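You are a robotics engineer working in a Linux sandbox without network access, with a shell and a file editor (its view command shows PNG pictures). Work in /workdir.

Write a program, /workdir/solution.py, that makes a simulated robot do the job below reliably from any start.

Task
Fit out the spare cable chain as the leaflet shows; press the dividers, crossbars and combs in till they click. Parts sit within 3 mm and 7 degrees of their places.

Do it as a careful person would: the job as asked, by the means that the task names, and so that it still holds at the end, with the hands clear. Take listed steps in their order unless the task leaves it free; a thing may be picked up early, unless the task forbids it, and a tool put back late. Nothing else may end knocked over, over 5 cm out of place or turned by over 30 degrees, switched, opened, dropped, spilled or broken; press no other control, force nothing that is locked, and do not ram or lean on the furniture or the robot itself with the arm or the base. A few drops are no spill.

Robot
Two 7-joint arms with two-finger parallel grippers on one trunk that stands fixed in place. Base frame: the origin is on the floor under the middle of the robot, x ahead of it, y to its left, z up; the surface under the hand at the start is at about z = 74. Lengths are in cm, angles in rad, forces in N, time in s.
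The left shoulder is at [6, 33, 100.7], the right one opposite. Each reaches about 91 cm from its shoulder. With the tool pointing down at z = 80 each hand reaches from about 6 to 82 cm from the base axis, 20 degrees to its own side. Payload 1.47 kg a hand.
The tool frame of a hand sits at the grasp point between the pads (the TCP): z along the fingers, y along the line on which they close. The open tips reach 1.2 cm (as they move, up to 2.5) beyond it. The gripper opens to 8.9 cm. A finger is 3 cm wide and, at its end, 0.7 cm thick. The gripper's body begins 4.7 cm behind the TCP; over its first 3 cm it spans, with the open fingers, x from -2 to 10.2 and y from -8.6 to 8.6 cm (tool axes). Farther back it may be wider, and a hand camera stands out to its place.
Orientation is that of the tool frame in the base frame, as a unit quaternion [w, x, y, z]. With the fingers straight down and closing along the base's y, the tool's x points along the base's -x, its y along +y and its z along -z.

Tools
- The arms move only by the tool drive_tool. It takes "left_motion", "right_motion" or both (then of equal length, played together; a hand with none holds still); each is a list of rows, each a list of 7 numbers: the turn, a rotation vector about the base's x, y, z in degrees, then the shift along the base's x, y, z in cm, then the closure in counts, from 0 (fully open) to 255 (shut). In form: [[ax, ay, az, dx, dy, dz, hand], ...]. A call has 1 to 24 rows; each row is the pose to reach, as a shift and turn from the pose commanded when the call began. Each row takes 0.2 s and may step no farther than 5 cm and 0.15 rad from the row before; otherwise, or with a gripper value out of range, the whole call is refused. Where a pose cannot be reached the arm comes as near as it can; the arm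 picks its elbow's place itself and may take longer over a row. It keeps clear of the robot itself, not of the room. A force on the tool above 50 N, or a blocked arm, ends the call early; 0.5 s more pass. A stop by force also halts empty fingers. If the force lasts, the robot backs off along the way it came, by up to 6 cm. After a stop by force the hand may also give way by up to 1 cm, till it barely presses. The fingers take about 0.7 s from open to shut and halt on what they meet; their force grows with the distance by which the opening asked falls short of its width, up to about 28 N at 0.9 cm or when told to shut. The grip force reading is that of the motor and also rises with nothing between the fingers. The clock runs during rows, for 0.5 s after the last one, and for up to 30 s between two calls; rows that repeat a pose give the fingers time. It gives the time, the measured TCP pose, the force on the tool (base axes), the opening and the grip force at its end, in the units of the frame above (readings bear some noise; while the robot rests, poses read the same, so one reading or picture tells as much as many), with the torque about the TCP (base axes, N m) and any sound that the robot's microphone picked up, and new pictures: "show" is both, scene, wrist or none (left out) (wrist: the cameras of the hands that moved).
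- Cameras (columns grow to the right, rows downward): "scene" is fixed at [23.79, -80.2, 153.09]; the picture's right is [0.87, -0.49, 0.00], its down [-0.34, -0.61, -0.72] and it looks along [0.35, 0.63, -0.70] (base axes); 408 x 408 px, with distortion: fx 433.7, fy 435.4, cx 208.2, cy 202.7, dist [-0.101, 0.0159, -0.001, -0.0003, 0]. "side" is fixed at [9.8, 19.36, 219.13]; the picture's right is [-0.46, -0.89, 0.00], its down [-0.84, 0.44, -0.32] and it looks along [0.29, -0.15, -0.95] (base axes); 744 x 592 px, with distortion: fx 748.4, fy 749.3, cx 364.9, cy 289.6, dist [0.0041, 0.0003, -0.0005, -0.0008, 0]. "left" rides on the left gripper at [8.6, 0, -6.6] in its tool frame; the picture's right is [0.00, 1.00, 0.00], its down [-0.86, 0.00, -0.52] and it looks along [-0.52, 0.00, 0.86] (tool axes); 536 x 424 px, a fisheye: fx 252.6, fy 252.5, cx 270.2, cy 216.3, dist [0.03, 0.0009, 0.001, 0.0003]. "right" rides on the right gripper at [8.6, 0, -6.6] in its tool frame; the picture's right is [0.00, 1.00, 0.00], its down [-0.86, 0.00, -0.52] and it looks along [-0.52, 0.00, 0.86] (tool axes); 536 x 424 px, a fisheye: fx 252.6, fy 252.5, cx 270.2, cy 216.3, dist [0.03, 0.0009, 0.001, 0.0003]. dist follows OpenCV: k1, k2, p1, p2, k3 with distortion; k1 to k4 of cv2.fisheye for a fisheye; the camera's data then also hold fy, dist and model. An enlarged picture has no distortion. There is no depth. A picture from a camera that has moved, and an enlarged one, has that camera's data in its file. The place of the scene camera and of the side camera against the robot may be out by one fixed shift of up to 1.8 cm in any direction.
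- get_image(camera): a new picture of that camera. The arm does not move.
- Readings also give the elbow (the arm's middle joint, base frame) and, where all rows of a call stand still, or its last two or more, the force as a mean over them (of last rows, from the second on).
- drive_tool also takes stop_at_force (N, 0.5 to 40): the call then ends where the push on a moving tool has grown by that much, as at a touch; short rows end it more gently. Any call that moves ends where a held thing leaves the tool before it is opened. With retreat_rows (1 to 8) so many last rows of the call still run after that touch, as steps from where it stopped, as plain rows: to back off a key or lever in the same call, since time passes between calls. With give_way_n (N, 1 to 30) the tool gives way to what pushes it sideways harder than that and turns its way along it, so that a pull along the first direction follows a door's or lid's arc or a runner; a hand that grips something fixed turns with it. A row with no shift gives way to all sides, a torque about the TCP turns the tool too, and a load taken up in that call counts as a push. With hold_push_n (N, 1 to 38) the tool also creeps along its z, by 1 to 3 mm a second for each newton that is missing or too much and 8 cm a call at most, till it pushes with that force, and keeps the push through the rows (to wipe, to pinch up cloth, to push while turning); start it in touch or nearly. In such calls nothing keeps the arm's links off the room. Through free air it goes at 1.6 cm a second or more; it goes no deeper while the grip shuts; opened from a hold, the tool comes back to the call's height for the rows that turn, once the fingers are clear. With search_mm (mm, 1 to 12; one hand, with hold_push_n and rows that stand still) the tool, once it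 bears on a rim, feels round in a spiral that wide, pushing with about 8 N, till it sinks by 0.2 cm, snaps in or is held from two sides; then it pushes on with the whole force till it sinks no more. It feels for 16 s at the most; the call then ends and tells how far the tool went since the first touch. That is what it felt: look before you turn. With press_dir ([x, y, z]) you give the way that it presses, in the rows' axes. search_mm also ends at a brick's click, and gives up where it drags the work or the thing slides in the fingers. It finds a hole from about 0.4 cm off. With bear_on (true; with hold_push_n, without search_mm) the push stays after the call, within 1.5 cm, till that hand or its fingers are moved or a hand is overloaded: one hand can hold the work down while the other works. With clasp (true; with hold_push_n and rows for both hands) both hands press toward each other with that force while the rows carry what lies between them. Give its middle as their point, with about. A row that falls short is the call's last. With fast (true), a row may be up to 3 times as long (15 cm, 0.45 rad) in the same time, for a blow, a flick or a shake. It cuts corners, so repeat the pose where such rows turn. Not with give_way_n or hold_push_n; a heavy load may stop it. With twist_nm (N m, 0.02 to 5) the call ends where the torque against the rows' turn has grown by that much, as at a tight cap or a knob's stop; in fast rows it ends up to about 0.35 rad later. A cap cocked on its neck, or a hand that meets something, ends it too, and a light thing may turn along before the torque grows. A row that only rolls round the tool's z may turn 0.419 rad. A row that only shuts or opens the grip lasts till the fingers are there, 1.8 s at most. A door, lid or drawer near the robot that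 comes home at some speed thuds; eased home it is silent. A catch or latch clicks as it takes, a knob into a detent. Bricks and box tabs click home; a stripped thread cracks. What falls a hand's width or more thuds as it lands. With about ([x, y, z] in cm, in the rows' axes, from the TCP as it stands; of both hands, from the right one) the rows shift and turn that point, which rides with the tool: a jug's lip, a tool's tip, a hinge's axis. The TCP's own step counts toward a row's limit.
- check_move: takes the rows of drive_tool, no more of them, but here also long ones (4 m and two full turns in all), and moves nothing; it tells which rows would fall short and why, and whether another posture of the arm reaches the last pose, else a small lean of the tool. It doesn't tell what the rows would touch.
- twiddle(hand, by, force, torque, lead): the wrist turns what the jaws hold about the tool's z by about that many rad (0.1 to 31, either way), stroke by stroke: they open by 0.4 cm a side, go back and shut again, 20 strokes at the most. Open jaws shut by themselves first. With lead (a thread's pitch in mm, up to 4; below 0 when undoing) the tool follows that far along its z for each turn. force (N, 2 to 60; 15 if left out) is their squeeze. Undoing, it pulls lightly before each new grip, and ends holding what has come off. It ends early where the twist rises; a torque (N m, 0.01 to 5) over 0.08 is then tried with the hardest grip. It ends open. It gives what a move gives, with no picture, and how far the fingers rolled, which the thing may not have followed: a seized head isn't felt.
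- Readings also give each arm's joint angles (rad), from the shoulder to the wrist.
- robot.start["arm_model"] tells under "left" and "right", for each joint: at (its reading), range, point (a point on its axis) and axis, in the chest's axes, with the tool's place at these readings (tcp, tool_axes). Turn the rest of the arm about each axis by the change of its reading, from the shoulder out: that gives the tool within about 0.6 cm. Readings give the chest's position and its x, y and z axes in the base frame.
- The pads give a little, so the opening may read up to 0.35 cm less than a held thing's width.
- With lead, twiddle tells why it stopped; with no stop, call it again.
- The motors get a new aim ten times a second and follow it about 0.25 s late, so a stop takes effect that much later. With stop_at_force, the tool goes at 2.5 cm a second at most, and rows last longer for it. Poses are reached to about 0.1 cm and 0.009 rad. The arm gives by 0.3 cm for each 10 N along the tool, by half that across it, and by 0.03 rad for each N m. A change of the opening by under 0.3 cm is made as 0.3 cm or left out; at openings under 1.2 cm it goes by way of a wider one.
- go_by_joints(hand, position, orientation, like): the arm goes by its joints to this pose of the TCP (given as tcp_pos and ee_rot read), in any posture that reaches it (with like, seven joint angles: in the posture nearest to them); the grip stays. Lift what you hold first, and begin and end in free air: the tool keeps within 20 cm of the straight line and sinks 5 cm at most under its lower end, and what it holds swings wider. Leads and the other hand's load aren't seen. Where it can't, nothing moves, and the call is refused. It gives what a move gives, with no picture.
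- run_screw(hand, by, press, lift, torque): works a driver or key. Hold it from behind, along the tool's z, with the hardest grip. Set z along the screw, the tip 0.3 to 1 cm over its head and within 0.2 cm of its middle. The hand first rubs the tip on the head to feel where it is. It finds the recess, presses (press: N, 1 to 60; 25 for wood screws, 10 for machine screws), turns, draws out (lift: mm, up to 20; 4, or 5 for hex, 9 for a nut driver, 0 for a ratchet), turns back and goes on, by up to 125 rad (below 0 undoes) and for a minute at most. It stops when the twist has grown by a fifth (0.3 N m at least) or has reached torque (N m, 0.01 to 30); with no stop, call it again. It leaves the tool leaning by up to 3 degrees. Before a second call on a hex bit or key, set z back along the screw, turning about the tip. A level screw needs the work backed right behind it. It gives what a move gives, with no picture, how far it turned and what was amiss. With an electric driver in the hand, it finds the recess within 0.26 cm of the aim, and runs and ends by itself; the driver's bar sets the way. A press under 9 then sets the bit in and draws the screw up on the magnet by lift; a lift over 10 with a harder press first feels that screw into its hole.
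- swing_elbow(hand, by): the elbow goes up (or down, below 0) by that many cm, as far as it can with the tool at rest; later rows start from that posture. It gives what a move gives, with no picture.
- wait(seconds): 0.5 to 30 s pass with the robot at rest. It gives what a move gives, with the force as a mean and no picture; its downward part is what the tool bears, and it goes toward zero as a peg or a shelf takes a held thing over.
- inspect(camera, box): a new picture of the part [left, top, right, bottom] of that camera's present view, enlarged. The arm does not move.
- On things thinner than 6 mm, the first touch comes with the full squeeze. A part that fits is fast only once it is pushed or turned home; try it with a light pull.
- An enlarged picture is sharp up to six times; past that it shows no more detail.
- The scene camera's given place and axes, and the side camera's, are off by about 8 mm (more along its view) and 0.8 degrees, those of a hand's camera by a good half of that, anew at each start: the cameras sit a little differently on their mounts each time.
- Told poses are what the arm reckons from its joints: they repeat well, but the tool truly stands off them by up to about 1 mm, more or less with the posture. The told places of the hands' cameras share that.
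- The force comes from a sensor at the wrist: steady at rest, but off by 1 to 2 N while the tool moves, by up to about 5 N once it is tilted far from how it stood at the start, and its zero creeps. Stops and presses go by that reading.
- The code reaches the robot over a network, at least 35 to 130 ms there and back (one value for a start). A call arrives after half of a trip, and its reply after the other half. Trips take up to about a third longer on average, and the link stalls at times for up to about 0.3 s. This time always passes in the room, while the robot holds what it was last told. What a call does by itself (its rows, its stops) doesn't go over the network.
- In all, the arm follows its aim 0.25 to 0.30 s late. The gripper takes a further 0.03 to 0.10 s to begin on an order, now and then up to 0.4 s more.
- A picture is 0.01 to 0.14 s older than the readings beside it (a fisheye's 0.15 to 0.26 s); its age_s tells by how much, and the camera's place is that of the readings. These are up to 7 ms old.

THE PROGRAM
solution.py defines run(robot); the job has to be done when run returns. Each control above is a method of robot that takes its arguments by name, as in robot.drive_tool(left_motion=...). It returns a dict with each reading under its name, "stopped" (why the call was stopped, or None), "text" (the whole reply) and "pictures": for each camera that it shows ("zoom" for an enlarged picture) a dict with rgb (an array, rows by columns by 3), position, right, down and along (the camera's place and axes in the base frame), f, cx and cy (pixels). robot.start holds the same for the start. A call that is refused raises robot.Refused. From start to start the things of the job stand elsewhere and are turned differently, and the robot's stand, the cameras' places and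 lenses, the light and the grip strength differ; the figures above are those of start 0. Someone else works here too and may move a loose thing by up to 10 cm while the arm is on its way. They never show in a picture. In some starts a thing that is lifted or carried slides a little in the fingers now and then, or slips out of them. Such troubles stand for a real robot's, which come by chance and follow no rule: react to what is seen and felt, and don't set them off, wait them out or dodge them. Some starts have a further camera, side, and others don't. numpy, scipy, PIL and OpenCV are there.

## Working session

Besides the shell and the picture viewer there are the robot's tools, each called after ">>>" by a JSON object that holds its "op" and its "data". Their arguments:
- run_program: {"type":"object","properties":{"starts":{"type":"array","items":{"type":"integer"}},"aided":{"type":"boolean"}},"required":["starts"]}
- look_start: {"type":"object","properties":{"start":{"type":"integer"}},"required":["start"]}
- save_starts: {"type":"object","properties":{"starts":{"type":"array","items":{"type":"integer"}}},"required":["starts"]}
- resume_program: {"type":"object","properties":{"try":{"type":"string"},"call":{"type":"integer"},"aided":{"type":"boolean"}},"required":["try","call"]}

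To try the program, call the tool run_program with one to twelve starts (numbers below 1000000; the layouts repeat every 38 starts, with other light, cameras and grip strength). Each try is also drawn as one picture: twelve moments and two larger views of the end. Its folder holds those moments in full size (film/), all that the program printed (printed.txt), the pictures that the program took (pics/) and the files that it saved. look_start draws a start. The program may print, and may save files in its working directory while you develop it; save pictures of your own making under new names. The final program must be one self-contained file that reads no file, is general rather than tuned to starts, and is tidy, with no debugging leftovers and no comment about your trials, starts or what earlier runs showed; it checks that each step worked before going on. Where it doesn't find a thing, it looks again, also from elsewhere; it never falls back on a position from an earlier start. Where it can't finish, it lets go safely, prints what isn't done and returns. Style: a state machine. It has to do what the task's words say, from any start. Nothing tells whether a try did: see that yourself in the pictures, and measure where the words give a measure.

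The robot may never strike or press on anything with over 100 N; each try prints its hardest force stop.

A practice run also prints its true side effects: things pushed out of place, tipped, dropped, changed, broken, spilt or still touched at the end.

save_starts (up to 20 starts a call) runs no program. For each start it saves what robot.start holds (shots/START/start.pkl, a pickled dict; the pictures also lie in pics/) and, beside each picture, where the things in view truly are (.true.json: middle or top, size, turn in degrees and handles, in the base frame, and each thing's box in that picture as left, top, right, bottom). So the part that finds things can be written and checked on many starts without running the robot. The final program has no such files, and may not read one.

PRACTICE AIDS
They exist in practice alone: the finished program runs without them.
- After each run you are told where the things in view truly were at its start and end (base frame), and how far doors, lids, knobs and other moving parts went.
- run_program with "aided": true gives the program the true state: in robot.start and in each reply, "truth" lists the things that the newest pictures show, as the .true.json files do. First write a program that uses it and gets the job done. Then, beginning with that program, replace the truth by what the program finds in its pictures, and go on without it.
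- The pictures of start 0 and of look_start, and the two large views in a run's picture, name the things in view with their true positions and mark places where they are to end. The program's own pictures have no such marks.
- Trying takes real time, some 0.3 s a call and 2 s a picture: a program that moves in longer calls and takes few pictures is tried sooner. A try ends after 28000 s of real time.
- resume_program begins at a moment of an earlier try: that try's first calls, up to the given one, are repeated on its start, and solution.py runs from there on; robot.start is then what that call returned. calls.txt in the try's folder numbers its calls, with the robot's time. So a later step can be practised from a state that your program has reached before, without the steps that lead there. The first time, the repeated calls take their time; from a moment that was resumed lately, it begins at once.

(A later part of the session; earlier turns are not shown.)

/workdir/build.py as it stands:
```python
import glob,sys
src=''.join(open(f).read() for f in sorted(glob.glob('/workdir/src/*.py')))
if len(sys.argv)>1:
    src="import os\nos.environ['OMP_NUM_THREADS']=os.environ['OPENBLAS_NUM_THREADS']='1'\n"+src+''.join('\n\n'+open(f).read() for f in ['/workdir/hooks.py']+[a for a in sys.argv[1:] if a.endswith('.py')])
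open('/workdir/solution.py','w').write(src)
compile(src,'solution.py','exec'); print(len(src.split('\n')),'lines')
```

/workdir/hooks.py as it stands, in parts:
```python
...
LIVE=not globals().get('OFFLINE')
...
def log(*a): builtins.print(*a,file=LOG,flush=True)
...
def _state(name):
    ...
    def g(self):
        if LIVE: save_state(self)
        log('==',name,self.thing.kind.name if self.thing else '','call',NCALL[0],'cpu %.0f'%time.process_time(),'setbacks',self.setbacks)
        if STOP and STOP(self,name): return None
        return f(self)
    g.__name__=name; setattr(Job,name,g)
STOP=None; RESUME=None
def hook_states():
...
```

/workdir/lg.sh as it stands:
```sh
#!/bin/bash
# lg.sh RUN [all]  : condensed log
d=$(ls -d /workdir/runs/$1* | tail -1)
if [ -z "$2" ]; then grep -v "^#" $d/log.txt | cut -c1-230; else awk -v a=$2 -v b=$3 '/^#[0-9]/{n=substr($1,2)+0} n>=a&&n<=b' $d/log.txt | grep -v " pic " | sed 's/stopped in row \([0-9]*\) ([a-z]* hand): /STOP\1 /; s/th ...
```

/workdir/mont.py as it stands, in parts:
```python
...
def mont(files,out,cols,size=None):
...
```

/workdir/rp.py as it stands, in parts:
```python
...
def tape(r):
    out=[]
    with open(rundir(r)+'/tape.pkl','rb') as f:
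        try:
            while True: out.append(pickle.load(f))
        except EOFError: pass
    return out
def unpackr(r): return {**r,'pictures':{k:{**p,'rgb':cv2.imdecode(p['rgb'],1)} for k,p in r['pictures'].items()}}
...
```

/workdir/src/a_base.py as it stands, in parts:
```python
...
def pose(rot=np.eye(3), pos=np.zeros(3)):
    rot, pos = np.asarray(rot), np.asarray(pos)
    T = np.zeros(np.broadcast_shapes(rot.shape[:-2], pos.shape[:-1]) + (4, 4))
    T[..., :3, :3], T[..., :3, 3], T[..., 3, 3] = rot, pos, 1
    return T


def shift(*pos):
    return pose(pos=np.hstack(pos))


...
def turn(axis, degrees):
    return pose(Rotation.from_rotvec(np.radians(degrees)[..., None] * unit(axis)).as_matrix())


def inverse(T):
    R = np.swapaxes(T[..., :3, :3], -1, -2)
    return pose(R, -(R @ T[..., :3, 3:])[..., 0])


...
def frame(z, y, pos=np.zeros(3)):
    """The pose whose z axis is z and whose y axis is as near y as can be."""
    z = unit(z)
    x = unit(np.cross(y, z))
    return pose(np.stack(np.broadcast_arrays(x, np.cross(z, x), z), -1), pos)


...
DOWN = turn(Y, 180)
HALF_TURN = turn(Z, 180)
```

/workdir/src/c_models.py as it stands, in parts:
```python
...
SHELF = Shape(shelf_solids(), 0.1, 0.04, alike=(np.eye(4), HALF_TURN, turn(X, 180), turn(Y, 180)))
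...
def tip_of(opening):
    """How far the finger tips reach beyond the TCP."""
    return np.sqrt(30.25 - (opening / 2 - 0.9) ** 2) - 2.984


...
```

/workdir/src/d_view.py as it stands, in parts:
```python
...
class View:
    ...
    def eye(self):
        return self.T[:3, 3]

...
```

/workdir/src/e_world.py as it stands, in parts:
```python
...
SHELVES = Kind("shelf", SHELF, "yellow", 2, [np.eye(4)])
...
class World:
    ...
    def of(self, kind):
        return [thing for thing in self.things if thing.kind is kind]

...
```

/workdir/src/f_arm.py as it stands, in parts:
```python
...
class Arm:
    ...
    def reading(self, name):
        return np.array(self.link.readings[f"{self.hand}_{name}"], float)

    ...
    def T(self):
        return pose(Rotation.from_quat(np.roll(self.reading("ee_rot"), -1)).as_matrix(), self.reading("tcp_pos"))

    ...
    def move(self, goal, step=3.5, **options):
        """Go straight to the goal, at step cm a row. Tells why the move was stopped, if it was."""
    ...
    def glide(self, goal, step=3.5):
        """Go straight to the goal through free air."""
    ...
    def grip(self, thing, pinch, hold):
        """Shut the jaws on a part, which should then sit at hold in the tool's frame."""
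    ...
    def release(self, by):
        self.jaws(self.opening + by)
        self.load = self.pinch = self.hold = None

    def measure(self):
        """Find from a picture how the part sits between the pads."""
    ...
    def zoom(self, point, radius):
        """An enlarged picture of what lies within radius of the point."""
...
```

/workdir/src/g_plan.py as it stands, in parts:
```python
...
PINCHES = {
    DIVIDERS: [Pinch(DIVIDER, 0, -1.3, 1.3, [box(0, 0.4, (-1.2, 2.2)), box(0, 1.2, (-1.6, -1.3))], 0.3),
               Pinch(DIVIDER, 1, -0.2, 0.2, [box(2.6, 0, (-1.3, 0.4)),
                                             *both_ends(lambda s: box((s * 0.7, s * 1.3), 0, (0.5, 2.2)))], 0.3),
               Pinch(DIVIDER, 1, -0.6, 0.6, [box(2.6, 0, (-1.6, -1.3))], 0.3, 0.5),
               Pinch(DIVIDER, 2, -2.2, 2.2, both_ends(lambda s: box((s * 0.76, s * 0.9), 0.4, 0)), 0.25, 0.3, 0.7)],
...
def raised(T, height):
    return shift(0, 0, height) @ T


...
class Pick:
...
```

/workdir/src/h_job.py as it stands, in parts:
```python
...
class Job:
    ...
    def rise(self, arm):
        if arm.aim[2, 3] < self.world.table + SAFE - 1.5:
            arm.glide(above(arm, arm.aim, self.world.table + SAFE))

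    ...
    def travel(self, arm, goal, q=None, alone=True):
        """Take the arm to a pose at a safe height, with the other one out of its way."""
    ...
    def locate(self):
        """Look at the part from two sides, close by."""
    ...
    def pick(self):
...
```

```bash
cd /workdir; ./lg.sh 017 366 374; echo; ./lg.sh 017 237 265; grep -n "== .* shelf\|^!!" runs/017_start13/log.txt | grep -v "locate\|decide\|choose" | cut -c1-100 | awk -F: '{print $2 $3}' | sed 's/ cpu.*//; s/== //; s/ shelf call//' | tr '\n' ';' | cut -c1-3000
```

```text
    verify 0.78 n270 d[0.02 0.05 0.04] r[ 0.2  0.  -0.2] truth-d [-0.08  0.09 -0.06] tilt 97 (0.0s)
#368 420 drive r 3  [76.43, -6.66, 78.39] F [-0.4, 0.2, 0.0] w 0.0 20.9 
#369 421 drive r 1  [76.47, -6.84, 78.5] F [-0.3, -0.1, 0.5] w 0.0 20.7 
#370 422 drive r 1  [77.17, -6.59, 77.81] F [-0.1, -0.4, 0.1] w 0.0 21.3 
#371 424 drive r 10 {sf: 4} [77.19, -6.59, 77.16] F [0.1, -0.4, 0.8] w 0.0 20.9 STOP9 force
#372 425 drive r 2 {'hold_push_n': 5, 'press_dir': [0, 0, -1]} [77.51, -7.35, 77.05] F [-0.8, 1.0, 3.3] w 0.0 20.8 
#373 426 drive r 1  [77.56, -7.48, 78.82] F [-0.4, 0.4, 0.8] w 0.0 21.5 
#374 427 drive r 1  [77.43, -7.35, 79.07] F [0.2, 0.1, 0.6] w 0.0 21.0 
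== locate divider call 374 cpu 29 setbacks 2.0

    refit_chain True 0.89 n342 moved [ 0.04 -0.03  0.01] now [56.47  0.04 73.95] r[0. 0. 0.] (0.1s)
== insert divider call 237 cpu 22 setbacks 0
#238 287 drive l 1  [58.41, -5.61, 80.73] F [0.3, -1.0, 0.5] w 0.38 25.3 
#239 287 drive l 1  [58.18, -5.47, 80.43] F [0.3, -0.1, 0.3] w 0.38 25.7 
#240 290 drive l 11 {sf: 5} [58.29, -5.54, 79.81] F [0.5, -1.2, 0.9] w 0.38 26.0 STOP8 force
== press divider call 240 cpu 22 setbacks 0
#241 290 drive l 1  [58.26, -5.52, 79.8] F [2.9, -2.1, 4.4] w 0.38 26.3 
#242 291 drive l 1  [58.22, -5.5, 79.67] F [4.5, -2.5, 7.5] w 0.38 25.8 
#243 292 drive l 1  [58.22, -5.5, 79.66] F [6.0, -4.6, 12.7] w 0.38 25.4 
#244 293 drive l 1  [58.22, -5.5, 79.66] F [5.7, -5.6, 17.9] w 0.38 25.7 
#245 294 drive l 1  [58.23, -5.51, 79.65] F [6.2, -4.5, 21.4] w 0.38 25.6 
#246 294 drive l 1  [58.22, -5.52, 79.64] F [5.6, -4.9, 26.2] w 0.38 26.0 
#247 295 drive l 1  [58.23, -5.59, 79.62] F [6.0, -5.7, 28.7] w 0.38 25.8 
#248 296 drive l 3  [58.28, -5.59, 79.61] F [-2.7, 2.6, 9.4] w 0.38 26.0 
== let_go divider call 248 cpu 22 setbacks 0
#249 298 drive l 2  [58.28, -5.6, 79.67] F [0.2, 0.1, 0.1] w 1.01 0.0 
#250 300 drive l 3  [58.29, -5.28, 81.5] F [0.3, -0.2, 0.3] w 1.01 0.2 
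#251 301 drive l 1  [58.35, -5.22, 82.1] F [0.3, -0.2, -0.1] w 1.01 0.1 
== check divider call 251 cpu 22 setbacks 0
#252 302 drive l 2  [58.35, -5.17, 87.08] F [0.3, -0.6, -0.5] w 1.01 0.1 
    verify 0.85 n193 d[-0.04  0.07  0.02] r[ 1.4  0.3 -0.7] truth-d [ 0.07 -0.12  0.18] tilt 0 (0.0s)
== push divider call 254 cpu 22 setbacks 0
#255 304 drive l 2  [58.35, -5.19, 87.07] F [-0.3, -0.1, 0.4] w 0.0 22.7 
#256 305 drive l 2  [58.31, -6.1, 84.26] F [0.3, -0.4, 0.5] w 0.0 22.1 
#257 306 drive l 1  [58.27, -6.22, 82.26] F [-0.2, -0.2, 0.3] w 0.0 22.3 
#258 307 drive l 1  [58.22, -6.18, 82.08] F [0.4, -0.3, 0.6] w 0.0 22.4 
#259 309 drive l 10 {sf: 5} [58.26, -6.13, 81.5] F [0.3, -0.7, 0.9] w 0.0 22.1 STOP10 force
#260 310 drive l 1  [58.17, -6.13, 81.47] F [0.8, -0.8, 6.3] w 0.0 21.4 
#261 311 drive l 1  [58.12, -6.12, 81.45] F [1.4, -1.7, 10.1] w 0.0 21.9 
#262 312 drive l 1  [58.1, -6.16, 81.33] F [2.6, -3.2, 14.5] w 0.0 22.6  heard: snap
#263 313 drive l 2  [58.21, -6.18, 81.37] F [0.4, 0.9, 3.4] w 0.0 23.0 
#264 314 drive l 1  [58.1, -6.23, 83.65] F [0.4, -0.3, 0.4] w 0.0 22.5 
#265 315 drive l 1  [58.17, -6.18, 83.88] F [0.1, -0.7, 0.4] w 0.0 22.5 
== check divider call 265 cpu 22 setbacks 0
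pick 3322;measure 3333;carry 3335;align 3336;insert 3344;!! insert the shelf does not go in;recover 3347;measure 3350;lay 3352;pick 3367;!! pick the jaws shut to 0.0 cm on the shelf, not to 2.4;recover 3377;pick 3387;measure 3397;lay 3399;pick 3413;measure 3423;lay 3425;pick 3438;measure 3449;carry 3451;!! carry the left arm was stopped;recover 3452;pick 3509;!! pick the shelf does not lie as it did;recover 3516;pick 3525;!! pick the shelf does not lie as it did;recover 3531;pick 3540;measure 3550;carry 3552;align 3553;insert 3561;let_go 3563;check 3565;pick 3577;!! pick the shelf does not lie as it did;recover 3583;pick 3592;!! pick the shelf does not lie as it did;recover 3598;pick 3607;!! pick the shelf does not lie as it did;recover 3613;pick 3622;measure 3634;carry 3636;!! carry the right arm was stopped;recover 3637;pick 3694;measure 3705;carry 3707;!! carry the right arm was stopped;recover 3708;drag 3766;!! drag the finger tip missed the shelf;recover 3774;drag 3783;drag 3802;drag 3824;drag 3844;drag 3863;drag 3882;drag 3904;!! drag the shelf does not lie as it did;recover 3910;drag 3920;drag 3939;drag 3961;drag 3982;!! drag the shelf does not lie as it did;recover 3988;drag 3998;drag 4021;drag 4043;drag 4065;drag 4089;drag 4108;drag 4128;drag 4149;drag 4170;drag 4189;drag 4208;!! drag the shelf does not lie as it did;!! Not done 1 x shelf;!! Not done 5 x crossbar;!! Not done 2 x comb;
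```

```bash
cd /workdir; ./lg.sh 017 3320 3378 | sed 's/ cpu [0-9]* setbacks/ sb/; s/([0-9.]*s)//; s/now .*//' | cut -c1-200
```

```text
#3320 4007 drive r 3  [62.62, -32.13, 92.78] F [0.6, 0.3, -0.1] w 1.01 0.1 
    refit_chain True 0.60 n70 moved [ 0.27  0.15 -0.01] 
    relocate True 0.88 d[-0.04  0.03 -0.03] r[-0.  -0.   0.2] at [ 69.25 -28.06  76.07] tilt 0 truth-d [0.05 0.06 0.03] tilt 0 
== decide shelf call 3322 sb 0
    pick right set pinch0 cost 1.7 gap 1.3 tilt 0 bite 0.38 
== pick shelf call 3322 sb 0
#3323 4010 go_by r 0  [69.29, -28.07, 89.05] F [0.4, -0.2, -0.6] w 1.01 0.1 
#3324 4011 drive r 2  [69.24, -28.12, 89.05] F [0.5, 0.1, -0.4] w 3.67 0.0 
#3325 4012 drive r 1  [69.32, -28.11, 87.37] F [0.5, 0.1, -0.7] w 3.67 0.0 
#3326 4013 drive r 1  [69.23, -28.05, 87.17] F [0.6, 0.1, -0.5] w 3.67 0.1 
    verify 0.95 n177 d[-0.01 -0.02  0.05] r[0.  0.3 0. ] truth-d [ 0.07  0.08 -0.01] tilt 0 
#3329 4015 drive r 2  [69.2, -28.02, 81.35] F [0.7, 0.4, -0.7] w 3.67 0.1 
#3330 4018 drive r 11 {sf: 5} [69.2, -28.06, 78.34] F [0.6, 0.0, -0.2] w 3.67 0.0 
#3331 4020 drive r 2  [69.19, -28.06, 78.34] F [0.7, 0.1, 0.1] w 2.42 27.8 
#3332 4022 drive r 9 {sf: 12} [69.21, -28.09, 82.34] F [0.6, 0.3, -0.7] w 2.42 27.9 
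#3333 4023 drive r 2  [69.23, -28.04, 89.14] F [0.8, 0.4, -0.4] w 2.42 27.7 
== measure shelf call 3333 sb 0
    see 0.76 n176 d[ 0.   -0.   -0.02] r[-0.7  0.   0. ] hold [0.05 0.   2.2 ] truth-d [0.04 0.06 0.01] tilt 1 
== carry shelf call 3335 sb 0
#3336 4026 go_by r 0  [56.46, 6.19, 89.07] F [0.0, -0.7, -0.5] w 2.42 28.3 
== align shelf call 3336 sb 0
#3337 4027 drive r 1  [56.51, 6.21, 88.45] F [0.8, 0.0, -0.3] w 2.42 27.5 
    refit_chain True 0.89 n321 moved [ 0.08 -0.09 -0.  ] 
    see 0.76 n150 d[ 0.21  0.02 -0.26] r[0.1 1.4 0.1] hold [0.27 0.02 1.94] truth-d [-0.26  0.11 -0.32] tilt 0 
#3341 4029 drive r 2  [56.21, 6.16, 83.68] F [0.1, 0.1, -0.3] w 2.42 28.2 
#3342 4030 drive r 1  [56.44, 6.16, 83.55] F [0.5, 0.2, -0.6] w 2.42 27.1 
    refit_chain True 0.87 n315 moved [ 0.01  0.01 -0.  ] 
== insert shelf call 3344 sb 0
#3345 4032 drive r 1  [56.36, 6.13, 81.62] F [0.4, -0.1, -0.6] w 2.42 28.3 
#3346 4034 drive r 21 {sf: 5} [56.34, 6.15, 81.47] F [0.4, 0.6, -0.3] w 2.42 27.6 STOP5 force
#3347 4053 drive r 1 {'hold_push_n': 8, 'search_mm': 5, 'press_dir': [0, 0, -1]} [56.71, 5.89, 79.82] F [-0.1, 3.9, 5.7] w 2.42 27.8  the right tool went since the first touch: [0.22, -0.22, 0.17] hea
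!! insert: the shelf does not go in
== recover shelf call 3347 sb 1
#3348 4054 drive r 3  [56.74, 5.37, 81.26] F [0.3, 0.4, -0.9] w 2.42 27.7 
#3349 4055 drive r 1  [56.74, 5.89, 81.87] F [0.5, 0.1, -0.8] w 2.42 27.9 
#3350 4056 drive r 3  [56.74, 5.91, 89.16] F [0.5, 0.2, -0.2] w 2.42 28.2 
== measure shelf call 3350 sb 1
    see 0.75 n175 d[-0.   -0.01 -0.01] r[0.2 0.3 0.1] hold [0.27 0.01 1.94] truth-d [-0.19  0.08 -0.32] tilt 1 
== lay shelf call 3352 sb 1
#3353 4059 go_by r 0  [39.92, 9.77, 89.11] F [0.6, 0.4, -0.7] w 2.42 28.1 
#3354 4060 drive r 4  [39.94, 9.83, 77.97] F [0.5, 0.3, 0.1] w 2.42 28.2 
#3355 4063 drive r 9 {sf: 4} [39.92, 9.82, 76.61] F [0.3, 0.0, 0.4] w 2.42 28.1 
#3356 4064 drive r 2  [39.92, 9.82, 76.61] F [0.6, 0.2, -0.2] w 3.46 0.0 
#3357 4065 drive r 2  [39.9, 9.89, 80.68] F [0.8, 0.3, -0.7] w 3.46 0.0 
== locate shelf call 3357 sb 1.5
#3358 4066 drive r 3  [40.04, 9.98, 88.96] F [0.3, 0.4, -1.0] w 3.46 0.0 
#3359 4067 drive r 1  [39.98, 9.91, 89.12] F [0.7, 0.2, -0.6] w 3.46 0.0 
#3360 4069 go_by r 0  [35.98, -40.07, 99.99] F [0.2, 0.0, -0.6] w 3.46 0.0 
#3361 4071 go_by l 0  [38.74, 17.48, 92.22] F [-0.5, -1.0, 0.0] w 3.64 0.1 
#3362 4072 drive l 1  [38.74, 17.48, 92.21] F [-0.2, -0.8, 0.1] w 3.64 0.1 
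#3365 4074 drive l 3  [32.33, 11.19, 92.19] F [-0.3, -0.9, 0.1] w 3.64 0.1 
    refit_chain True 0.98 n77 moved [-0.37 -0.03  0.01] 
    relocate True 0.89 d[-0.29  0.01 -0.03] r[  -0.3   -0.3 -179.6] at [39.73  9.99 74.24] tilt 0 truth-d [ 0.17 -0.09 -0.04] tilt 0 
== decide shelf call 3367 sb 1.5
    pick right lay pinch0 cost 11.0 gap 1.3 tilt 0 bite 0.14 
== pick shelf call 3367 sb 1.5
#3368 4077 go_by l 0  [35.99, 40.0, 100.02] F [-0.4, -1.0, 0.3] w 3.64 0.0 
#3369 4079 go_by r 0  [39.66, 10.05, 89.09] F [0.2, 0.1, -0.9] w 3.46 0.0 
#3370 4080 drive r 2  [39.8, 9.97, 89.06] F [0.2, 0.0, -0.5] w 3.81 0.0 
#3371 4081 drive r 1  [39.73, 9.94, 85.7] F [0.7, 0.2, -0.5] w 3.81 0.1 
    verify 0.46 n177 d[ 0.01 -0.05  0.02] r[ 0.1 -0.1 -0.2] truth-d [ 0.16 -0.04 -0.06] tilt 0 
#3374 4084 drive r 2  [39.78, 9.88, 79.68] F [0.5, -0.2, -0.5] w 3.81 0.1 
#3375 4086 drive r 10 {sf: 5} [39.77, 9.92, 76.74] F [0.5, 0.0, -0.2] w 3.81 0.0 
#3376 4088 drive r 2  [39.8, 9.93, 76.86] F [0.1, -0.1, 2.7] w 0.0 23.2 
#3377 4089 drive r 2  [39.75, 9.98, 76.87] F [0.2, 1.0, 2.5] w 3.81 0.1 
!! pick: the jaws shut to 0.0 cm on the shelf, not to 2.4
== recover shelf call 3377 sb 2.5
#3378 4090 drive r 4  [39.75, 9.93, 79.74] F [0.6, 0.2, -0.7] w 3.81 0.0 
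```

```bash
cd /workdir; ./lg.sh 017 3436 3452 | sed 's/ cpu [0-9]* setbacks/ sb/; s/([0-9.]*s)//; s/now .*//' | cut -c1-200;  ./lg.sh 017 3538 3570 | grep -v "^#.*drive . [123]  "| sed 's/ cpu [0-9]* setbacks/ sb/; s/([0-9.]*s)//; s/now .*//' | cut -c1-200; ./lg.sh 017 3620 3637 | tail -9| cut -c1-200; ./lg.sh 017 3692 3708 | tail -9| cut -c1-200
```

```text
#3436 4163 drive r 3  [41.64, -11.85, 91.01] F [0.4, -0.2, -0.2] w 3.39 0.1 
    refit_chain False 0.00 n0 moved [0. 0. 0.] 
    relocate True 0.92 d[-0.02  0.14 -0.02] r[ 0.1 -0.2  0.2] at [34.01 -9.86 74.25] tilt 0 truth-d [-0.01  0.06 -0.05] tilt 0 
== decide shelf call 3438 sb 3.5
    pick left set pinch0 cost 2.3 gap 1.3 tilt 0 bite 0.24 
== pick shelf call 3438 sb 3.5
#3439 4168 go_by r 0  [36.01, -40.0, 100.02] F [0.4, 0.2, -0.6] w 3.39 0.1 
#3440 4170 go_by l 0  [33.93, -9.99, 89.07] F [0.0, -1.1, 0.3] w 3.64 0.1 
#3441 4171 drive l 2  [34.04, -9.88, 89.01] F [-0.4, -1.2, 0.2] w 3.64 0.1 
#3442 4172 drive l 1  [34.04, -9.95, 85.66] F [-0.7, -1.1, 0.3] w 3.64 0.0 
    verify 0.96 n177 d[-0.1   0.11 -0.05] r[-0.3  0.1  0.2] truth-d [ 0.09 -0.05  0.  ] tilt 0 
#3445 4174 drive l 2  [33.93, -9.76, 79.6] F [0.0, -1.1, 0.3] w 3.64 0.0 
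#3446 4177 drive l 11 {sf: 5} [33.93, -9.75, 76.61] F [-0.5, -0.8, 0.1] w 3.64 0.1 
#3447 4178 drive l 2  [33.93, -9.75, 76.6] F [-0.4, -0.8, 0.2] w 2.42 28.1 
#3448 4180 drive l 9 {sf: 12} [33.91, -9.71, 80.62] F [0.1, -0.9, 0.0] w 2.42 28.4 
#3449 4181 drive l 3  [33.88, -9.71, 89.07] F [-0.3, -1.3, -0.3] w 2.42 28.0 
== measure shelf call 3449 sb 3.5
    see 0.78 n177 d[-0.   -0.02 -0.01] r[-0.2 -0.1  0.3] hold [-0.01 -0.    2.4 ] truth-d [ 0.01 -0.03  0.03] tilt 0 
== carry shelf call 3451 sb 3.5
#3452 4185 go_by l 0  [47.93, -2.01, 89.22] F [1.4, 0.3, 1.3] w 0.0 20.7 stopped (left hand): the held thing left the tool
!! carry: the left arm was stopped: stopped (left hand): the held thing left the tool
== recover shelf call 3452 sb 4.5
== choose  call 3452 sb 4.5
== survey  call 3452 sb 4.5
    refit_chain False 0.00 n0 moved [ 0. -0.  0.] 
    relocate True 0.87 d[ 0.    0.11 -0.  ] r[ 0.  -0.   0.2] at [27.6   3.86 74.22] tilt 0 truth-d [ 0.   -0.06 -0.02] tilt 0 
== decide shelf call 3540 sb 6.5
    pick left set pinch0 cost 2.3 gap 1.3 tilt 0 bite 0.24 
== pick shelf call 3540 sb 6.5
#3541 4280 go_by l 0  [27.68, 3.85, 89.08] F [-0.4, -0.6, 0.4] w 0.0 21.4 
    verify 0.95 n177 d[-0.05 -0.02 -0.04] r[ 0.1 -0.1 -0.1] truth-d [ 0.05 -0.04  0.02] tilt 0 
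#3547 4287 drive l 11 {sf: 5} [27.57, 3.83, 76.55] F [0.0, -0.9, 0.6] w 3.67 0.1 
#3549 4290 drive l 8 {sf: 12} [27.59, 3.86, 80.57] F [-0.2, -0.5, 0.0] w 2.42 27.8 
== measure shelf call 3550 sb 6.5
    see 0.87 n177 d[ 0.   -0.01  0.02] r[-0.1 -0.4 -0.1] hold [-0.02 -0.    2.39] truth-d [ 0.06 -0.09  0.09] tilt 0 
== carry shelf call 3552 sb 6.5
#3553 4295 go_by l 0  [56.14, 6.05, 89.02] F [-0.2, -0.7, 0.1] w 2.42 27.4 
== align shelf call 3553 sb 6.5
    refit_chain True 0.89 n319 moved [ 0.19  0.13 -0.1 ] 
    see 0.87 n177 d[ 0.   -0.    0.01] r[-0. -0. -0.] hold [-0.02 -0.01  2.4 ] truth-d [ 0.1  -0.04  0.12] tilt 0 
    refit_chain True 0.91 n316 moved [ 0.01  0.   -0.01] 
== insert shelf call 3561 sb 6.5
#3563 4307 drive l 21 {sf: 5} [56.47, 6.18, 79.86] F [-0.6, -0.6, 0.8] w 2.42 28.2 STOP21 force
== let_go shelf call 3563 sb 6.5
== check shelf call 3565 sb 6.5
    verify 0.95 n129 d[-0.03 -0.07  0.14] r[0.1 0.4 0.1] truth-d [0.1  0.   0.08] tilt 0 
== choose shelf call 3569 sb 0
== locate shelf call 3569 sb 0
#3634 4393 drive r 3  [42.12, 8.79, 88.9] F [0.8, -0.6, -1.0] w 2.42 27.6 
== measure shelf call 3634 cpu 254 setbacks 3
    see 0.79 n166 d[-0.01 -0.01 -0.08] r[-0.1  0.7 -0. ] hold [0.02 0.01 2.29] truth-d [-0.03  0.01 -0.07] tilt 1 (0.0s)
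== carry shelf call 3636 cpu 254 setbacks 3
#3637 4396 go_by r 0  [51.1, 0.63, 88.91] F [3.3, -4.5, -1.7] w 0.0 22.7 stopped (right hand): the held thing left the tool
!! carry: the right arm was stopped: stopped (right hand): the held thing left the tool
== recover shelf call 3637 cpu 254 setbacks 4
== choose  call 3637 cpu 254 setbacks 4
== survey  call 3637 cpu 254 setbacks 4
#3705 4460 drive r 1  [36.87, -11.46, 88.79] F [0.3, -0.6, -0.7] w 2.42 28.6 
== measure shelf call 3705 cpu 257 setbacks 4
    see 0.87 n177 d[-0.06  0.01  0.09] r[0.2 0.1 0. ] hold [-0.06 -0.01  2.44] truth-d [-0.01  0.12  0.04] tilt 0 (0.0s)
== carry shelf call 3707 cpu 257 setbacks 4
#3708 4463 go_by r 0  [56.07, -6.22, 88.86] F [0.4, -0.2, -0.5] w 0.0 22.2 stopped (right hand): the held thing left the tool heard: thud
!! carry: the right arm was stopped: stopped (right hand): the held thing left the tool
== recover shelf call 3708 cpu 257 setbacks 5
== choose  call 3708 cpu 257 setbacks 5
== survey  call 3708 cpu 257 setbacks 5
```

```bash
cd /workdir; grep "    see" runs/017_start13/log.txt | sed 's/hold.*truth/truth/; s/([0-9.]*s)//' | cut -c9-120 | awk 'NR>8' | head -20; python - <<'EOF'
s=open('hooks.py').read()
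s=s.replace("        if STOP and STOP(self,name): return None","        if STOP and STOP(self,name) or (LIVE and NCALL[0]>CAP): log('STOPPED'); return None").replace("STOP=None;","STOP=None; CAP=1700;")
open('hooks.py','w').write(s)
EOF
ls runs/017_start13/st | head -5
cat > x.py <<'EOF'
RESUME='/workdir/runs/017_start13/st/0073_choose.pkl'
def shake(self,a,n=4):
    T0=a.aim
    for k in range(n):
        g=shift(50 if k%2==0 else 42,-5 if k%2==0 else -30,90)@turn(Z,90*(k%2)+135)@DOWN
        try: self.travel(a,g); v=a.zoom((a.T@a.hold)[:3,3],4)
        except Setback as e: log('LOST at swing',k,e); a.load=None; return False
    log('HELD'); return True
def choose(self):
    a=self.arms[1]; W=self.world
    for sh,depth in zip(W.of(SHELVES),(0.0,-0.05)):
        self.thing=sh; self.locate()
        g=HALF_TURN@DOWN@shift(0,0,-(tip_of(2.4)-0.2-0.5)); g=shift(0,0,0)@frame(-Z,X,[0,0,tip_of(2.4)+0.2-0.62])
        c=[sh.T@A@g for A in SHELF.alike]; c=[T for T in c if T[2,2]<0]; tool=min(c,key=lambda T:T[0,0]*-1)
        self.plan=Pick(a,PINCHES[SHELVES][0],inverse(sh.T)@tool,3.7,None,0,'lay'); self.pick(); a.measure()
        shake(self,a,2)
        spot=shift(40,-10 if depth else -22,74.2)@turn(Z,90)
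        for trial in range(3):
            tool=pose(HALF_TURN[:3,:3]@DOWN[:3,:3],spot[:3,3]+[0,0,2.2])
            self.travel(a,raised(tool,12)); a.glide(raised(tool,1.2)); a.move(raised(tool,-0.3),0.15,stop_at_force=4); a.release(1.3)
            a.glide(raised(a.aim,0.5)); a.move(raised(a.aim,-1.0),0.1,stop_at_force=4); log('table touch',a.T[2,3]-tip_of(a.opening),a.reading('force'))
            a.move(raised(a.aim,(0.0,0.05,0.1)[trial] if not depth else (-0.2,0.0,0.05)[trial])); a.grip(sh,PINCHES[SHELVES][0],shift(0,0,2.33)@turn(Z,90)@np.eye(4)); log('gripped',a.T[2,3]-tip_of(a.opening),a.reading('force'))
            a.move(raised(a.aim,4),0.5,stop_at_force=12)
            if not shake(self,a): break
        if a.load:
            self.travel(a,raised(tool,12)); a.glide(raised(tool,1.2)); a.move(raised(tool,-0.3),0.15,stop_at_force=4); a.release(1.3)
    return None
Job.choose=choose
EOF
python build.py x.py
```

```text
0.79 n241 d[-0.16 -0.02 -0.09] r[-1.7  0.4 -0.1] truth-d [ 0.01  0.02 -0.13] tilt 97 
0.75 n242 d[-0.   -0.01  0.01] r[-0.  -0.   0.1] truth-d [-0.09  0.02 -0.08] tilt 70 
0.74 n164 d[0.09 0.01 0.16] r[  0.7 -10.8  -0.2] truth-d [ 0.17  0.01 -0.09] tilt 70 
0.71 n164 d[ 0.05 -0.    0.02] r[-0.1  1.9  0.1] truth-d [0.04 0.15 0.1 ] tilt 11 
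0.83 n196 d[-0.03  0.02 -0.03] r[-0.2 -0.3 -0.1] truth-d [0.08 0.1  0.17] tilt 0 
0.75 n230 d[0.02 0.09 0.1 ] r[-0.1 -0.5 -0.2] truth-d [-0.07  0.13  0.  ] tilt 97 
0.85 n242 d[ 0.   -0.05 -0.02] r[ 0.6  0.2 -0.2] truth-d [0.03 0.   0.03] tilt 97 
0.89 n242 d[-0.    0.   -0.01] r[-0.1  0.1 -0. ] truth-d [-0.01  0.03  0.07] tilt 49 
0.68 n121 d[-0.01  0.    0.01] r[ 0.4 -0.2 -0.1] truth-d [ 0.12 -0.01 -0.06] tilt 49 
0.75 n121 d[ 0.01 -0.01 -0.01] r[0.3 0.3 0.1] truth-d [-0.05  0.11 -0.04] tilt 0 
0.76 n176 d[ 0.   -0.   -0.02] r[-0.7  0.   0. ] truth-d [0.04 0.06 0.01] tilt 1 
0.76 n150 d[ 0.21  0.02 -0.26] r[0.1 1.4 0.1] truth-d [-0.26  0.11 -0.32] tilt 0 
0.75 n175 d[-0.   -0.01 -0.01] r[0.2 0.3 0.1] truth-d [-0.19  0.08 -0.32] tilt 1 
0.77 n160 d[ 0.07 -0.02 -0.11] r[ 0.7  1.2 -0.1] truth-d [-0.04  0.11 -0.15] tilt 1 
0.86 n184 d[-0.05  0.03  0.07] r[-0.5 -1.1 -0.1] truth-d [0.01 0.05 0.07] tilt 0 
0.78 n177 d[-0.   -0.02 -0.01] r[-0.2 -0.1  0.3] truth-d [ 0.01 -0.03  0.03] tilt 0 
0.87 n177 d[ 0.   -0.01  0.02] r[-0.1 -0.4 -0.1] truth-d [ 0.06 -0.09  0.09] tilt 0 
0.87 n177 d[ 0.   -0.    0.01] r[-0. -0. -0.] truth-d [ 0.1  -0.04  0.12] tilt 0 
0.79 n166 d[-0.01 -0.01 -0.08] r[-0.1  0.7 -0. ] truth-d [-0.03  0.01 -0.07] tilt 1 
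0.87 n177 d[-0.06  0.01  0.09] r[0.2 0.1 0. ] truth-d [-0.01  0.12  0.04] tilt 0 
0000_calibrate.pkl
0024_survey.pkl
0073_choose.pkl
0073_locate.pkl
0081_decide.pkl
2295 lines
```

>>> {"op": "resume_program", "data": {"try": "017_start13", "call": 73}}

```text
start 13: the program ran to its end; ended at 177 s after 85 calls; force stops 0; side effects: none; picture: runs/018_start13/film.png
truly, at the start (base frame, cm): chain shelf middle [69.3, -28.0, 76.1], turned -95.0 degrees; chain shelf middle [68.7, -34.6, 76.1], turned -95.0 degrees; chain divider middle [44.0, 4.2, 74.4], turned -150.0 degrees; chain divider middle [30.6, -17.1, 74.4], turned -103.0 degrees; chain divider middle [77.3, -5.5, 74.4], turned -3.0 degrees; chain divider middle [59.9, -48.2, 74.4], turned 62.0 degrees; chain crossbar middle [34.1, 25.8, 74.7], turned 72.0 degrees; chain crossbar middle [45.8, 31.1, 74.7], turned 179.0 degrees; chain crossbar middle [58.1, 41.7, 74.7], turned 57.0 degrees; chain crossbar middle [77.7, 25.0, 74.7], turned 96.0 degrees; chain crossbar middle [62.4, 25.7, 74.7], turned -83.0 degrees; tie comb middle [72.9, 15.6, 74.6], turned -87.0 degrees; tie comb middle [70.6, -16.9, 74.6], turned 67.0 degrees; divider holder middle [62.2, -30.7, 74.9], turned -95.0 degrees; comb holder middle [71.0, 0.0, 74.8], turned -90.0 degrees
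truly, at the end (base frame, cm): chain shelf middle [41.5, -4.3, 74.2], turned -27.0 degrees; chain shelf middle [45.4, -25.1, 74.2], turned -68.0 degrees; chain divider middle [44.0, 4.2, 74.4], turned -150.0 degrees; chain divider middle [30.6, -17.1, 74.4], turned -103.0 degrees; chain divider middle [77.3, -5.5, 74.4], turned -3.0 degrees; chain divider middle [59.9, -48.2, 74.4], turned 62.0 degrees; chain crossbar middle [34.1, 25.8, 74.7], turned 72.0 degrees; chain crossbar middle [45.8, 31.1, 74.7], turned 179.0 degrees; chain crossbar middle [58.1, 41.7, 74.7], turned 57.0 degrees; chain crossbar middle [77.7, 25.0, 74.7], turned 96.0 degrees; chain crossbar middle [62.4, 25.7, 74.7], turned -83.0 degrees; tie comb middle [72.9, 15.6, 74.6], turned -87.0 degrees; tie comb middle [70.6, -16.9, 74.6], turned 67.0 degrees; comb holder middle [71.0, 0.0, 74.8], turned -90.0 degrees; divider holder middle [62.2, -30.7, 74.9], turned -95.0 degrees; cable chain leaflet middle [91.1, -0.8, 87.3], turned -88.0 degrees
Not done: 4 x divider
Not done: 2 x shelf
Not done: 5 x crossbar
Not done: 2 x comb
```

```bash
cd /workdir; ./lg.sh 018 | cut -c1-200
```

```text
== choose  call 73 cpu 0 setbacks 0
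== locate shelf call 73 cpu 0 setbacks 0
    refit_chain False 0.00 n0 moved [ 0. -0.  0.] now [56.33  0.03 73.93] r[ 0.   0.  -0.1] (0.1s)
    relocate True 0.88 d[-0.04 -0.06 -0.02] r[   0.   -0. -180.] at [ 68.64 -34.69  76.08] tilt 0 truth-d [0.06 0.09 0.02] tilt 0 (0.3s)
== pick shelf call 80 cpu 1 setbacks 0
    verify 0.96 n186 d[-0.03  0.03  0.06] r[ 0.2  0.1 -0. ] truth-d [ 0.09  0.06 -0.03] tilt 0 (0.0s)
    see 0.78 n184 d[-0.1  -0.    0.13] r[-1.2 -0.7  0.1] hold [-0.06 -0.01  2.27] truth-d [  0.05   0.04 -10.63] tilt 0 (0.0s)
HELD
table touch 74.04405765713325 [ 0.  -0.3  0.3]
gripped 74.04274331322965 [-0.2  0.9  2.3]
LOST at swing 2 the right arm was stopped: stopped (right hand): the held thing left the tool; the commanded pose is now the measured one
== locate shelf call 116 cpu 1 setbacks 0
    refit_chain True 0.73 n71 moved [0.21 0.05 0.01] now [56.49  0.05 73.93] r[ 0. -0.  0.] (0.1s)
    relocate True 0.88 d[-0.05  0.01 -0.03] r[-0.  -0.   0.1] at [ 69.23 -28.08  76.07] tilt 0 truth-d [0.07 0.08 0.03] tilt 0 (0.3s)
== pick shelf call 123 cpu 2 setbacks 0
    verify 0.96 n177 d[0.01 0.   0.03] r[ 0.   0.1 -0. ] truth-d [0.06 0.08 0.  ] tilt 0 (0.0s)
    see 0.78 n163 d[ 0.1   0.07 -0.12] r[-0.3  0.6 -0.2] hold [0.09 0.01 1.96] truth-d [  0.     0.11 -10.85] tilt 0 (0.0s)
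HELD
table touch 74.05021204700444 [0.1 0.  0.4]
gripped 74.06274331322965 [-1.3 -1.5  7.5]
LOST at swing 2 the right arm was stopped: stopped (right hand): the held thing left the tool; the commanded pose is now the measured one
!! Not done: 4 x divider
!! Not done: 2 x shelf
!! Not done: 5 x crossbar
!! Not done: 2 x comb
END cpu 3 calls 158 pics 16 clicks 0
```

```bash
cd /workdir; ./lg.sh 018 104 117 | cut -c1-160; cat > t.py <<'EOF'
exec(open('rp.py').read())
T=[e for e in tape(18) if e[1]=='inspect']; log([e[0] for e in T])
ims=[unpackr(e[2])['pictures']['zoom']['rgb'][100:400,120:420,::-1] for e in T if e[0] in (T[4][0],T[5][0],T[6][0],T[7][0])]
mont([(255*(i/255)**.6).astype(np.uint8) for i in ims],'v/a.png',4)
EOF
python t.py
```

```text
#104 103 drive r 1  [40.05, -21.96, 77.09] F [0.1, -0.2, 0.0] w 3.67 0.0 
#105 105 drive r 11 {sf: 4} [40.07, -21.97, 76.48] F [0.0, -0.3, 0.3] w 3.67 0.2 STOP9 force
table touch 74.04405765713325 [ 0.  -0.3  0.3]
#106 106 drive r 1  [40.06, -21.97, 76.48] F [0.0, -0.3, 0.2] w 3.67 0.0 
#107 107 drive r 2  [40.09, -21.96, 76.55] F [-0.2, 0.9, 2.3] w 2.42 27.8 
gripped 74.04274331322965 [-0.2  0.9  2.3]
#108 110 drive r 9 {sf: 12} [40.05, -22.01, 80.52] F [0.0, -0.3, -0.1] w 2.42 28.5 
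#109 111 drive r 3  [40.01, -22.04, 88.9] F [-0.1, -0.3, -0.2] w 2.42 27.7 
#110 114 go_by r 0  [50.03, -5.01, 89.95] F [-0.1, -0.3, 0.0] w 2.42 28.4 
#113 118 go_by r 0  [41.96, -30.04, 90.0] F [-0.2, 0.0, 0.0] w 2.42 28.0 
#116 121 go_by r 0  [45.86, -23.94, 90.74] F [-0.5, 2.6, -0.4] w 0.0 22.5 stopped (right hand): the held thing left the tool heard: thud
LOST at swing 2 the right arm was stopped: stopped (right hand): the held thing left the tool
== locate shelf call 116 cpu 1 setbacks 0
#117 122 go_by r 0  [62.66, -23.15, 92.75] F [-0.2, -0.5, 0.3] w 0.0 22.9 
[77, 80, 85, 93, 96, 99, 112, 115, 120, 123, 128, 135, 138, 141, 154, 157]
```

View /workdir/v/a.png

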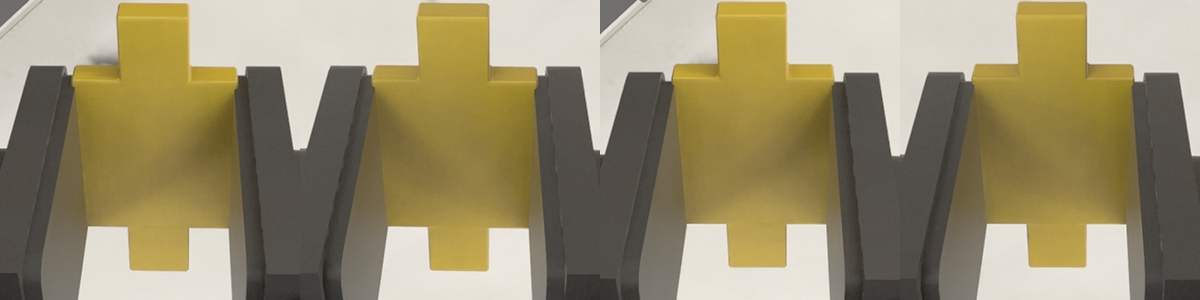

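```bash
cd /workdir; cat > x.py <<'EOF'
RESUME='/workdir/runs/017_start13/st/0073_choose.pkl'
def shake(self,a,n,soft):
    for k in range(n):
        g=shift(50 if k%2==0 else 42,-5 if k%2==0 else -30,90)@turn(Z,90*(k%2)+135)@DOWN
        try:
            q0=a.q; t0=self.link.readings['time_s']
            a.glide(g,soft) if soft else self.travel(a,g)
            log('swing',k,a.q-q0,self.link.readings['time_s']-t0); a.measure()
        except Setback as e: log('LOST at swing',k,e); a.load=None; return False
    log('HELD'); return True
def choose(self):
    a=self.arms[1]; W=self.world
    for sh,depth in zip(W.of(SHELVES),(0.0,-0.05)):
        self.thing=sh; self.locate()
        g=frame(-Z,X,[0,0,tip_of(2.4)+0.2-0.62])
        c=[sh.T@A@g for A in SHELF.alike]; c=[T for T in c if T[2,2]<0]; tool=min(c,key=lambda T:T[0,0]*-1)
        self.plan=Pick(a,PINCHES[SHELVES][0],inverse(sh.T)@tool,3.7,None,0,'lay'); self.pick(); a.measure()
        if not shake(self,a,5 if depth else 1,0): continue
        spot=shift(40,-10 if depth else -22,74.2)@turn(Z,90)
        tool=pose(HALF_TURN[:3,:3]@DOWN[:3,:3],spot[:3,3]+[0,0,2.2])
        self.travel(a,raised(tool,12)); a.glide(raised(tool,1.2)); a.move(raised(tool,-0.3),0.15,stop_at_force=4); a.release(1.3)
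        a.glide(raised(a.aim,0.5)); a.move(raised(a.aim,-1.0),0.1,stop_at_force=4); log('table touch',a.T[2,3]-tip_of(a.opening),a.reading('force'))
        a.grip(sh,PINCHES[SHELVES][0],shift(0,0,2.33)@turn(Z,90)@np.eye(4)); log('gripped',a.T[2,3]-tip_of(a.opening),a.reading('force'))
        a.move(raised(a.aim,4),0.5,stop_at_force=12); self.rise(a)
        shake(self,a,6,1.5 if depth else 3.5)
        if a.load:
            self.travel(a,raised(tool,12)); a.glide(raised(tool,1.2)); a.move(raised(tool,-0.3),0.15,stop_at_force=4); a.release(1.3)
    return None
Job.choose=choose
EOF
python build.py x.py
```

```text
2296 lines
```

>>> {"op": "resume_program", "data": {"try": "017_start13", "call": 73}}

```text
start 13: the program ran to its end; ended at 230 s after 115 calls; force stops 0; side effects: none; picture: runs/019_start13/film.png
truly, at the start (base frame, cm): chain shelf middle [69.3, -28.0, 76.1], turned -95.0 degrees; chain shelf middle [68.7, -34.6, 76.1], turned -95.0 degrees; chain divider middle [44.0, 4.2, 74.4], turned -150.0 degrees; chain divider middle [30.6, -17.1, 74.4], turned -103.0 degrees; chain divider middle [77.3, -5.5, 74.4], turned -3.0 degrees; chain divider middle [59.9, -48.2, 74.4], turned 62.0 degrees; chain crossbar middle [34.1, 25.8, 74.7], turned 72.0 degrees; chain crossbar middle [45.8, 31.1, 74.7], turned 179.0 degrees; chain crossbar middle [58.1, 41.7, 74.7], turned 57.0 degrees; chain crossbar middle [77.7, 25.0, 74.7], turned 96.0 degrees; chain crossbar middle [62.4, 25.7, 74.7], turned -83.0 degrees; tie comb middle [72.9, 15.6, 74.6], turned -87.0 degrees; tie comb middle [70.6, -16.9, 74.6], turned 67.0 degrees; divider holder middle [62.2, -30.7, 74.9], turned -95.0 degrees; comb holder middle [71.0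, 0.0, 74.8], turned -90.0 degrees
truly, at the end (base frame, cm): chain shelf middle [45.0, -23.6, 74.2], turned 89.0 degrees; chain shelf middle [40.1, -21.9, 74.2], turned -90.0 degrees; chain divider middle [44.0, 4.2, 74.4], turned -150.0 degrees; chain divider middle [30.6, -17.1, 74.4], turned -103.0 degrees; chain divider middle [77.3, -5.5, 74.4], turned -3.0 degrees; chain divider middle [59.9, -48.2, 74.4], turned 62.0 degrees; chain crossbar middle [34.1, 25.8, 74.7], turned 72.0 degrees; chain crossbar middle [45.8, 31.1, 74.7], turned 179.0 degrees; chain crossbar middle [58.1, 41.7, 74.7], turned 57.0 degrees; chain crossbar middle [77.7, 25.0, 74.7], turned 96.0 degrees; chain crossbar middle [62.4, 25.7, 74.7], turned -83.0 degrees; tie comb middle [72.9, 15.6, 74.6], turned -87.0 degrees; tie comb middle [70.6, -16.9, 74.6], turned 67.0 degrees; divider holder middle [62.2, -30.7, 74.9], turned -95.0 degrees; comb holder middle [71.0, 0.0, 74.8], turned -90.0 degrees
Not done: 4 x divider
Not done: 2 x shelf
Not done: 5 x crossbar
Not done: 2 x comb
```

```bash
cd /workdir; ./lg.sh 019 | sed 's/truth.*//' | cut -c1-130
```

```text
== choose  call 73 cpu 0 setbacks 0
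== locate shelf call 73 cpu 0 setbacks 0
    refit_chain False 0.00 n0 moved [ 0. -0.  0.] now [56.33  0.03 73.93] r[ 0.   0.  -0.1] (0.1s)
    relocate True 0.88 d[-0.05  0.   -0.01] r[ 0.  -0.   0.1] at [ 68.63 -34.63  76.08] tilt 0 
== pick shelf call 80 cpu 1 setbacks 0
    verify 0.96 n186 d[-0.02 -0.01  0.05] r[0.1 0.2 0.1] 
    see 0.78 n174 d[ 0.08  0.01 -0.07] r[-0.7  0.2  0.1] hold [0.1  0.01 1.95] 
swing 0 [ 0.54 -0.37  0.05  0.52 -0.01 -0.16  1.29] 2.5
    see 0.80 n176 d[ 0.02 -0.   -0.01] r[0.1 0.7 0.1] hold [0.12 0.01 1.94] 
HELD
table touch 74.04021204700443 [ 0.1 -0.2  0.6]
gripped 74.05274331322966 [0.1 0.6 2.5]
swing 0 [ 0.11  0.53  0.16 -0.63 -0.1   0.12  1.11] 3.5999999999999943
    see 0.79 n184 d[ 0.   -0.    0.04] r[-0.5 -0.2 -0.1] hold [ 0.   -0.    2.37] 
swing 1 [-0.23 -0.52 -0.27  0.59  0.06 -0.08 -2.1 ] 4.099999999999994
    see 0.83 n184 d[0. 0. 0.] r[ 0.  -0.   0.1] hold [ 0.   -0.    2.37] 
swing 2 [ 0.22  0.52  0.28 -0.6  -0.06  0.08  2.09] 3.3999999999999915
    see 0.82 n184 d[ 0. -0. -0.] r[-0.2 -0.  -0. ] hold [ 0.   -0.    2.37] 
swing 3 [-0.23 -0.53 -0.27  0.6   0.06 -0.08 -2.09] 3.0999999999999943
    see 0.80 n184 d[0. 0. 0.] r[0.1 0.  0.1] hold [ 0.   -0.    2.37] 
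swing 4 [ 0.22  0.53  0.28 -0.59 -0.07  0.08  2.1 ] 3.200000000000003
    see 0.79 n184 d[ 0.   -0.   -0.01] r[-0. -0. -0.] hold [ 0.01 -0.    2.36] 
swing 5 [-0.23 -0.53 -0.27  0.59  0.07 -0.08 -2.1 ] 3.1999999999999886
    see 0.82 n184 d[ 0.  0. -0.] r[0.1 0.  0. ] hold [0.01 0.   2.36] 
HELD
== locate shelf call 127 cpu 2 setbacks 0
    refit_chain True 0.80 n75 moved [ 0.24  0.04 -0.06] now [56.51  0.04 73.89] r[0.1 0.  0. ] (0.1s)
    relocate True 0.88 d[-0.01  0.02 -0.03] r[-0.  -0.   0.1] at [ 69.27 -28.06  76.07] tilt 0 
== pick shelf call 135 cpu 2 setbacks 0
    verify 0.95 n177 d[-0.03 -0.02  0.05] r[ 0.1  0.1 -0. ] 
    see 0.76 n181 d[ 0.    0.05 -0.01] r[-1.3 -0.  -0.4] hold [-0.03  0.01  1.99] 
swing 0 [ 0.47 -0.4   0.02  0.57 -0.   -0.17  1.19] 2.4000000000000057
    see 0.77 n182 d[ 0.02 -0.01 -0.02] r[0.4 0.5 0.1] hold [-0.01 -0.    1.96] 
swing 1 [-0.42 -0.51 -0.06  0.59  0.   -0.07 -2.05] 3.3000000000000114
    see 0.78 n184 d[-0.  0.  0.] r[ 0.1 -0.1  0.1] hold [-0.01  0.    1.97] 
swing 2 [ 0.39  0.52  0.1  -0.59 -0.02  0.07  2.06] 3.3000000000000114
    see 0.77 n183 d[-0.01 -0.    0.  ] r[-0.1 -0.  -0.1] hold [-0.02 -0.    1.97] 
swing 3 [-0.37 -0.52 -0.12  0.59  0.01 -0.07 -2.05] 3.5
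    see 0.76 n182 d[-0.01  0.    0.02] r[ 0.  -0.1  0.1] hold [-0.03 -0.    1.99] 
swing 4 [ 0.36  0.51  0.13 -0.58 -0.01  0.07  2.05] 3.3000000000000114
    see 0.77 n182 d[ 0.01 -0.   -0.02] r[ 0.   0.1 -0. ] hold [-0.02 -0.    1.97] 
HELD
table touch 74.06021204700443 [ 0.  -0.1  0.6]
gripped 74.08274331322966 [0.2 0.6 2.8]
swing 0 [ 0.01  0.34 -0.03 -0.44 -0.05  0.11  0.79] 2.200000000000017
    see 0.76 n176 d[-0.    0.01 -0.1 ] r[0.5 0.4 0. ] hold [-0.    0.01  2.23] 
swing 1 [-0.23 -0.52 -0.26  0.59 -0.02 -0.07 -2.04] 4.300000000000011
    see 0.77 n173 d[-0. -0.  0.] r[-0.2 -0.  -0.1] hold [-0.    0.    2.23] 
swing 2 [ 0.2   0.52  0.29 -0.59  0.01  0.08  2.04] 4.400000000000006
    see 0.77 n168 d[-0.  0. -0.] r[0.1 0.  0.1] hold [-0.01  0.01  2.23] 
swing 3 [-0.23 -0.52 -0.27  0.59 -0.   -0.08 -2.05] 4.399999999999977
    see 0.74 n173 d[-0. -0.  0.] r[-0.1 -0.  -0.1] hold [-0.01  0.    2.23] 
swing 4 [ 0.2   0.52  0.29 -0.59 -0.    0.08  2.05] 4.299999999999983
    see 0.77 n169 d[-0.  0. -0.] r[0.  0.  0.1] hold [-0.01  0.    2.23] 
LOST at swing 5 the right arm was stopped: stopped in row 13 (right hand): the held thing left the tool; the commanded pose is now
!! Not done: 4 x divider
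!! Not done: 2 x shelf
!! Not done: 5 x crossbar
!! Not done: 2 x comb
END cpu 4 calls 188 pics 25 clicks 0
```

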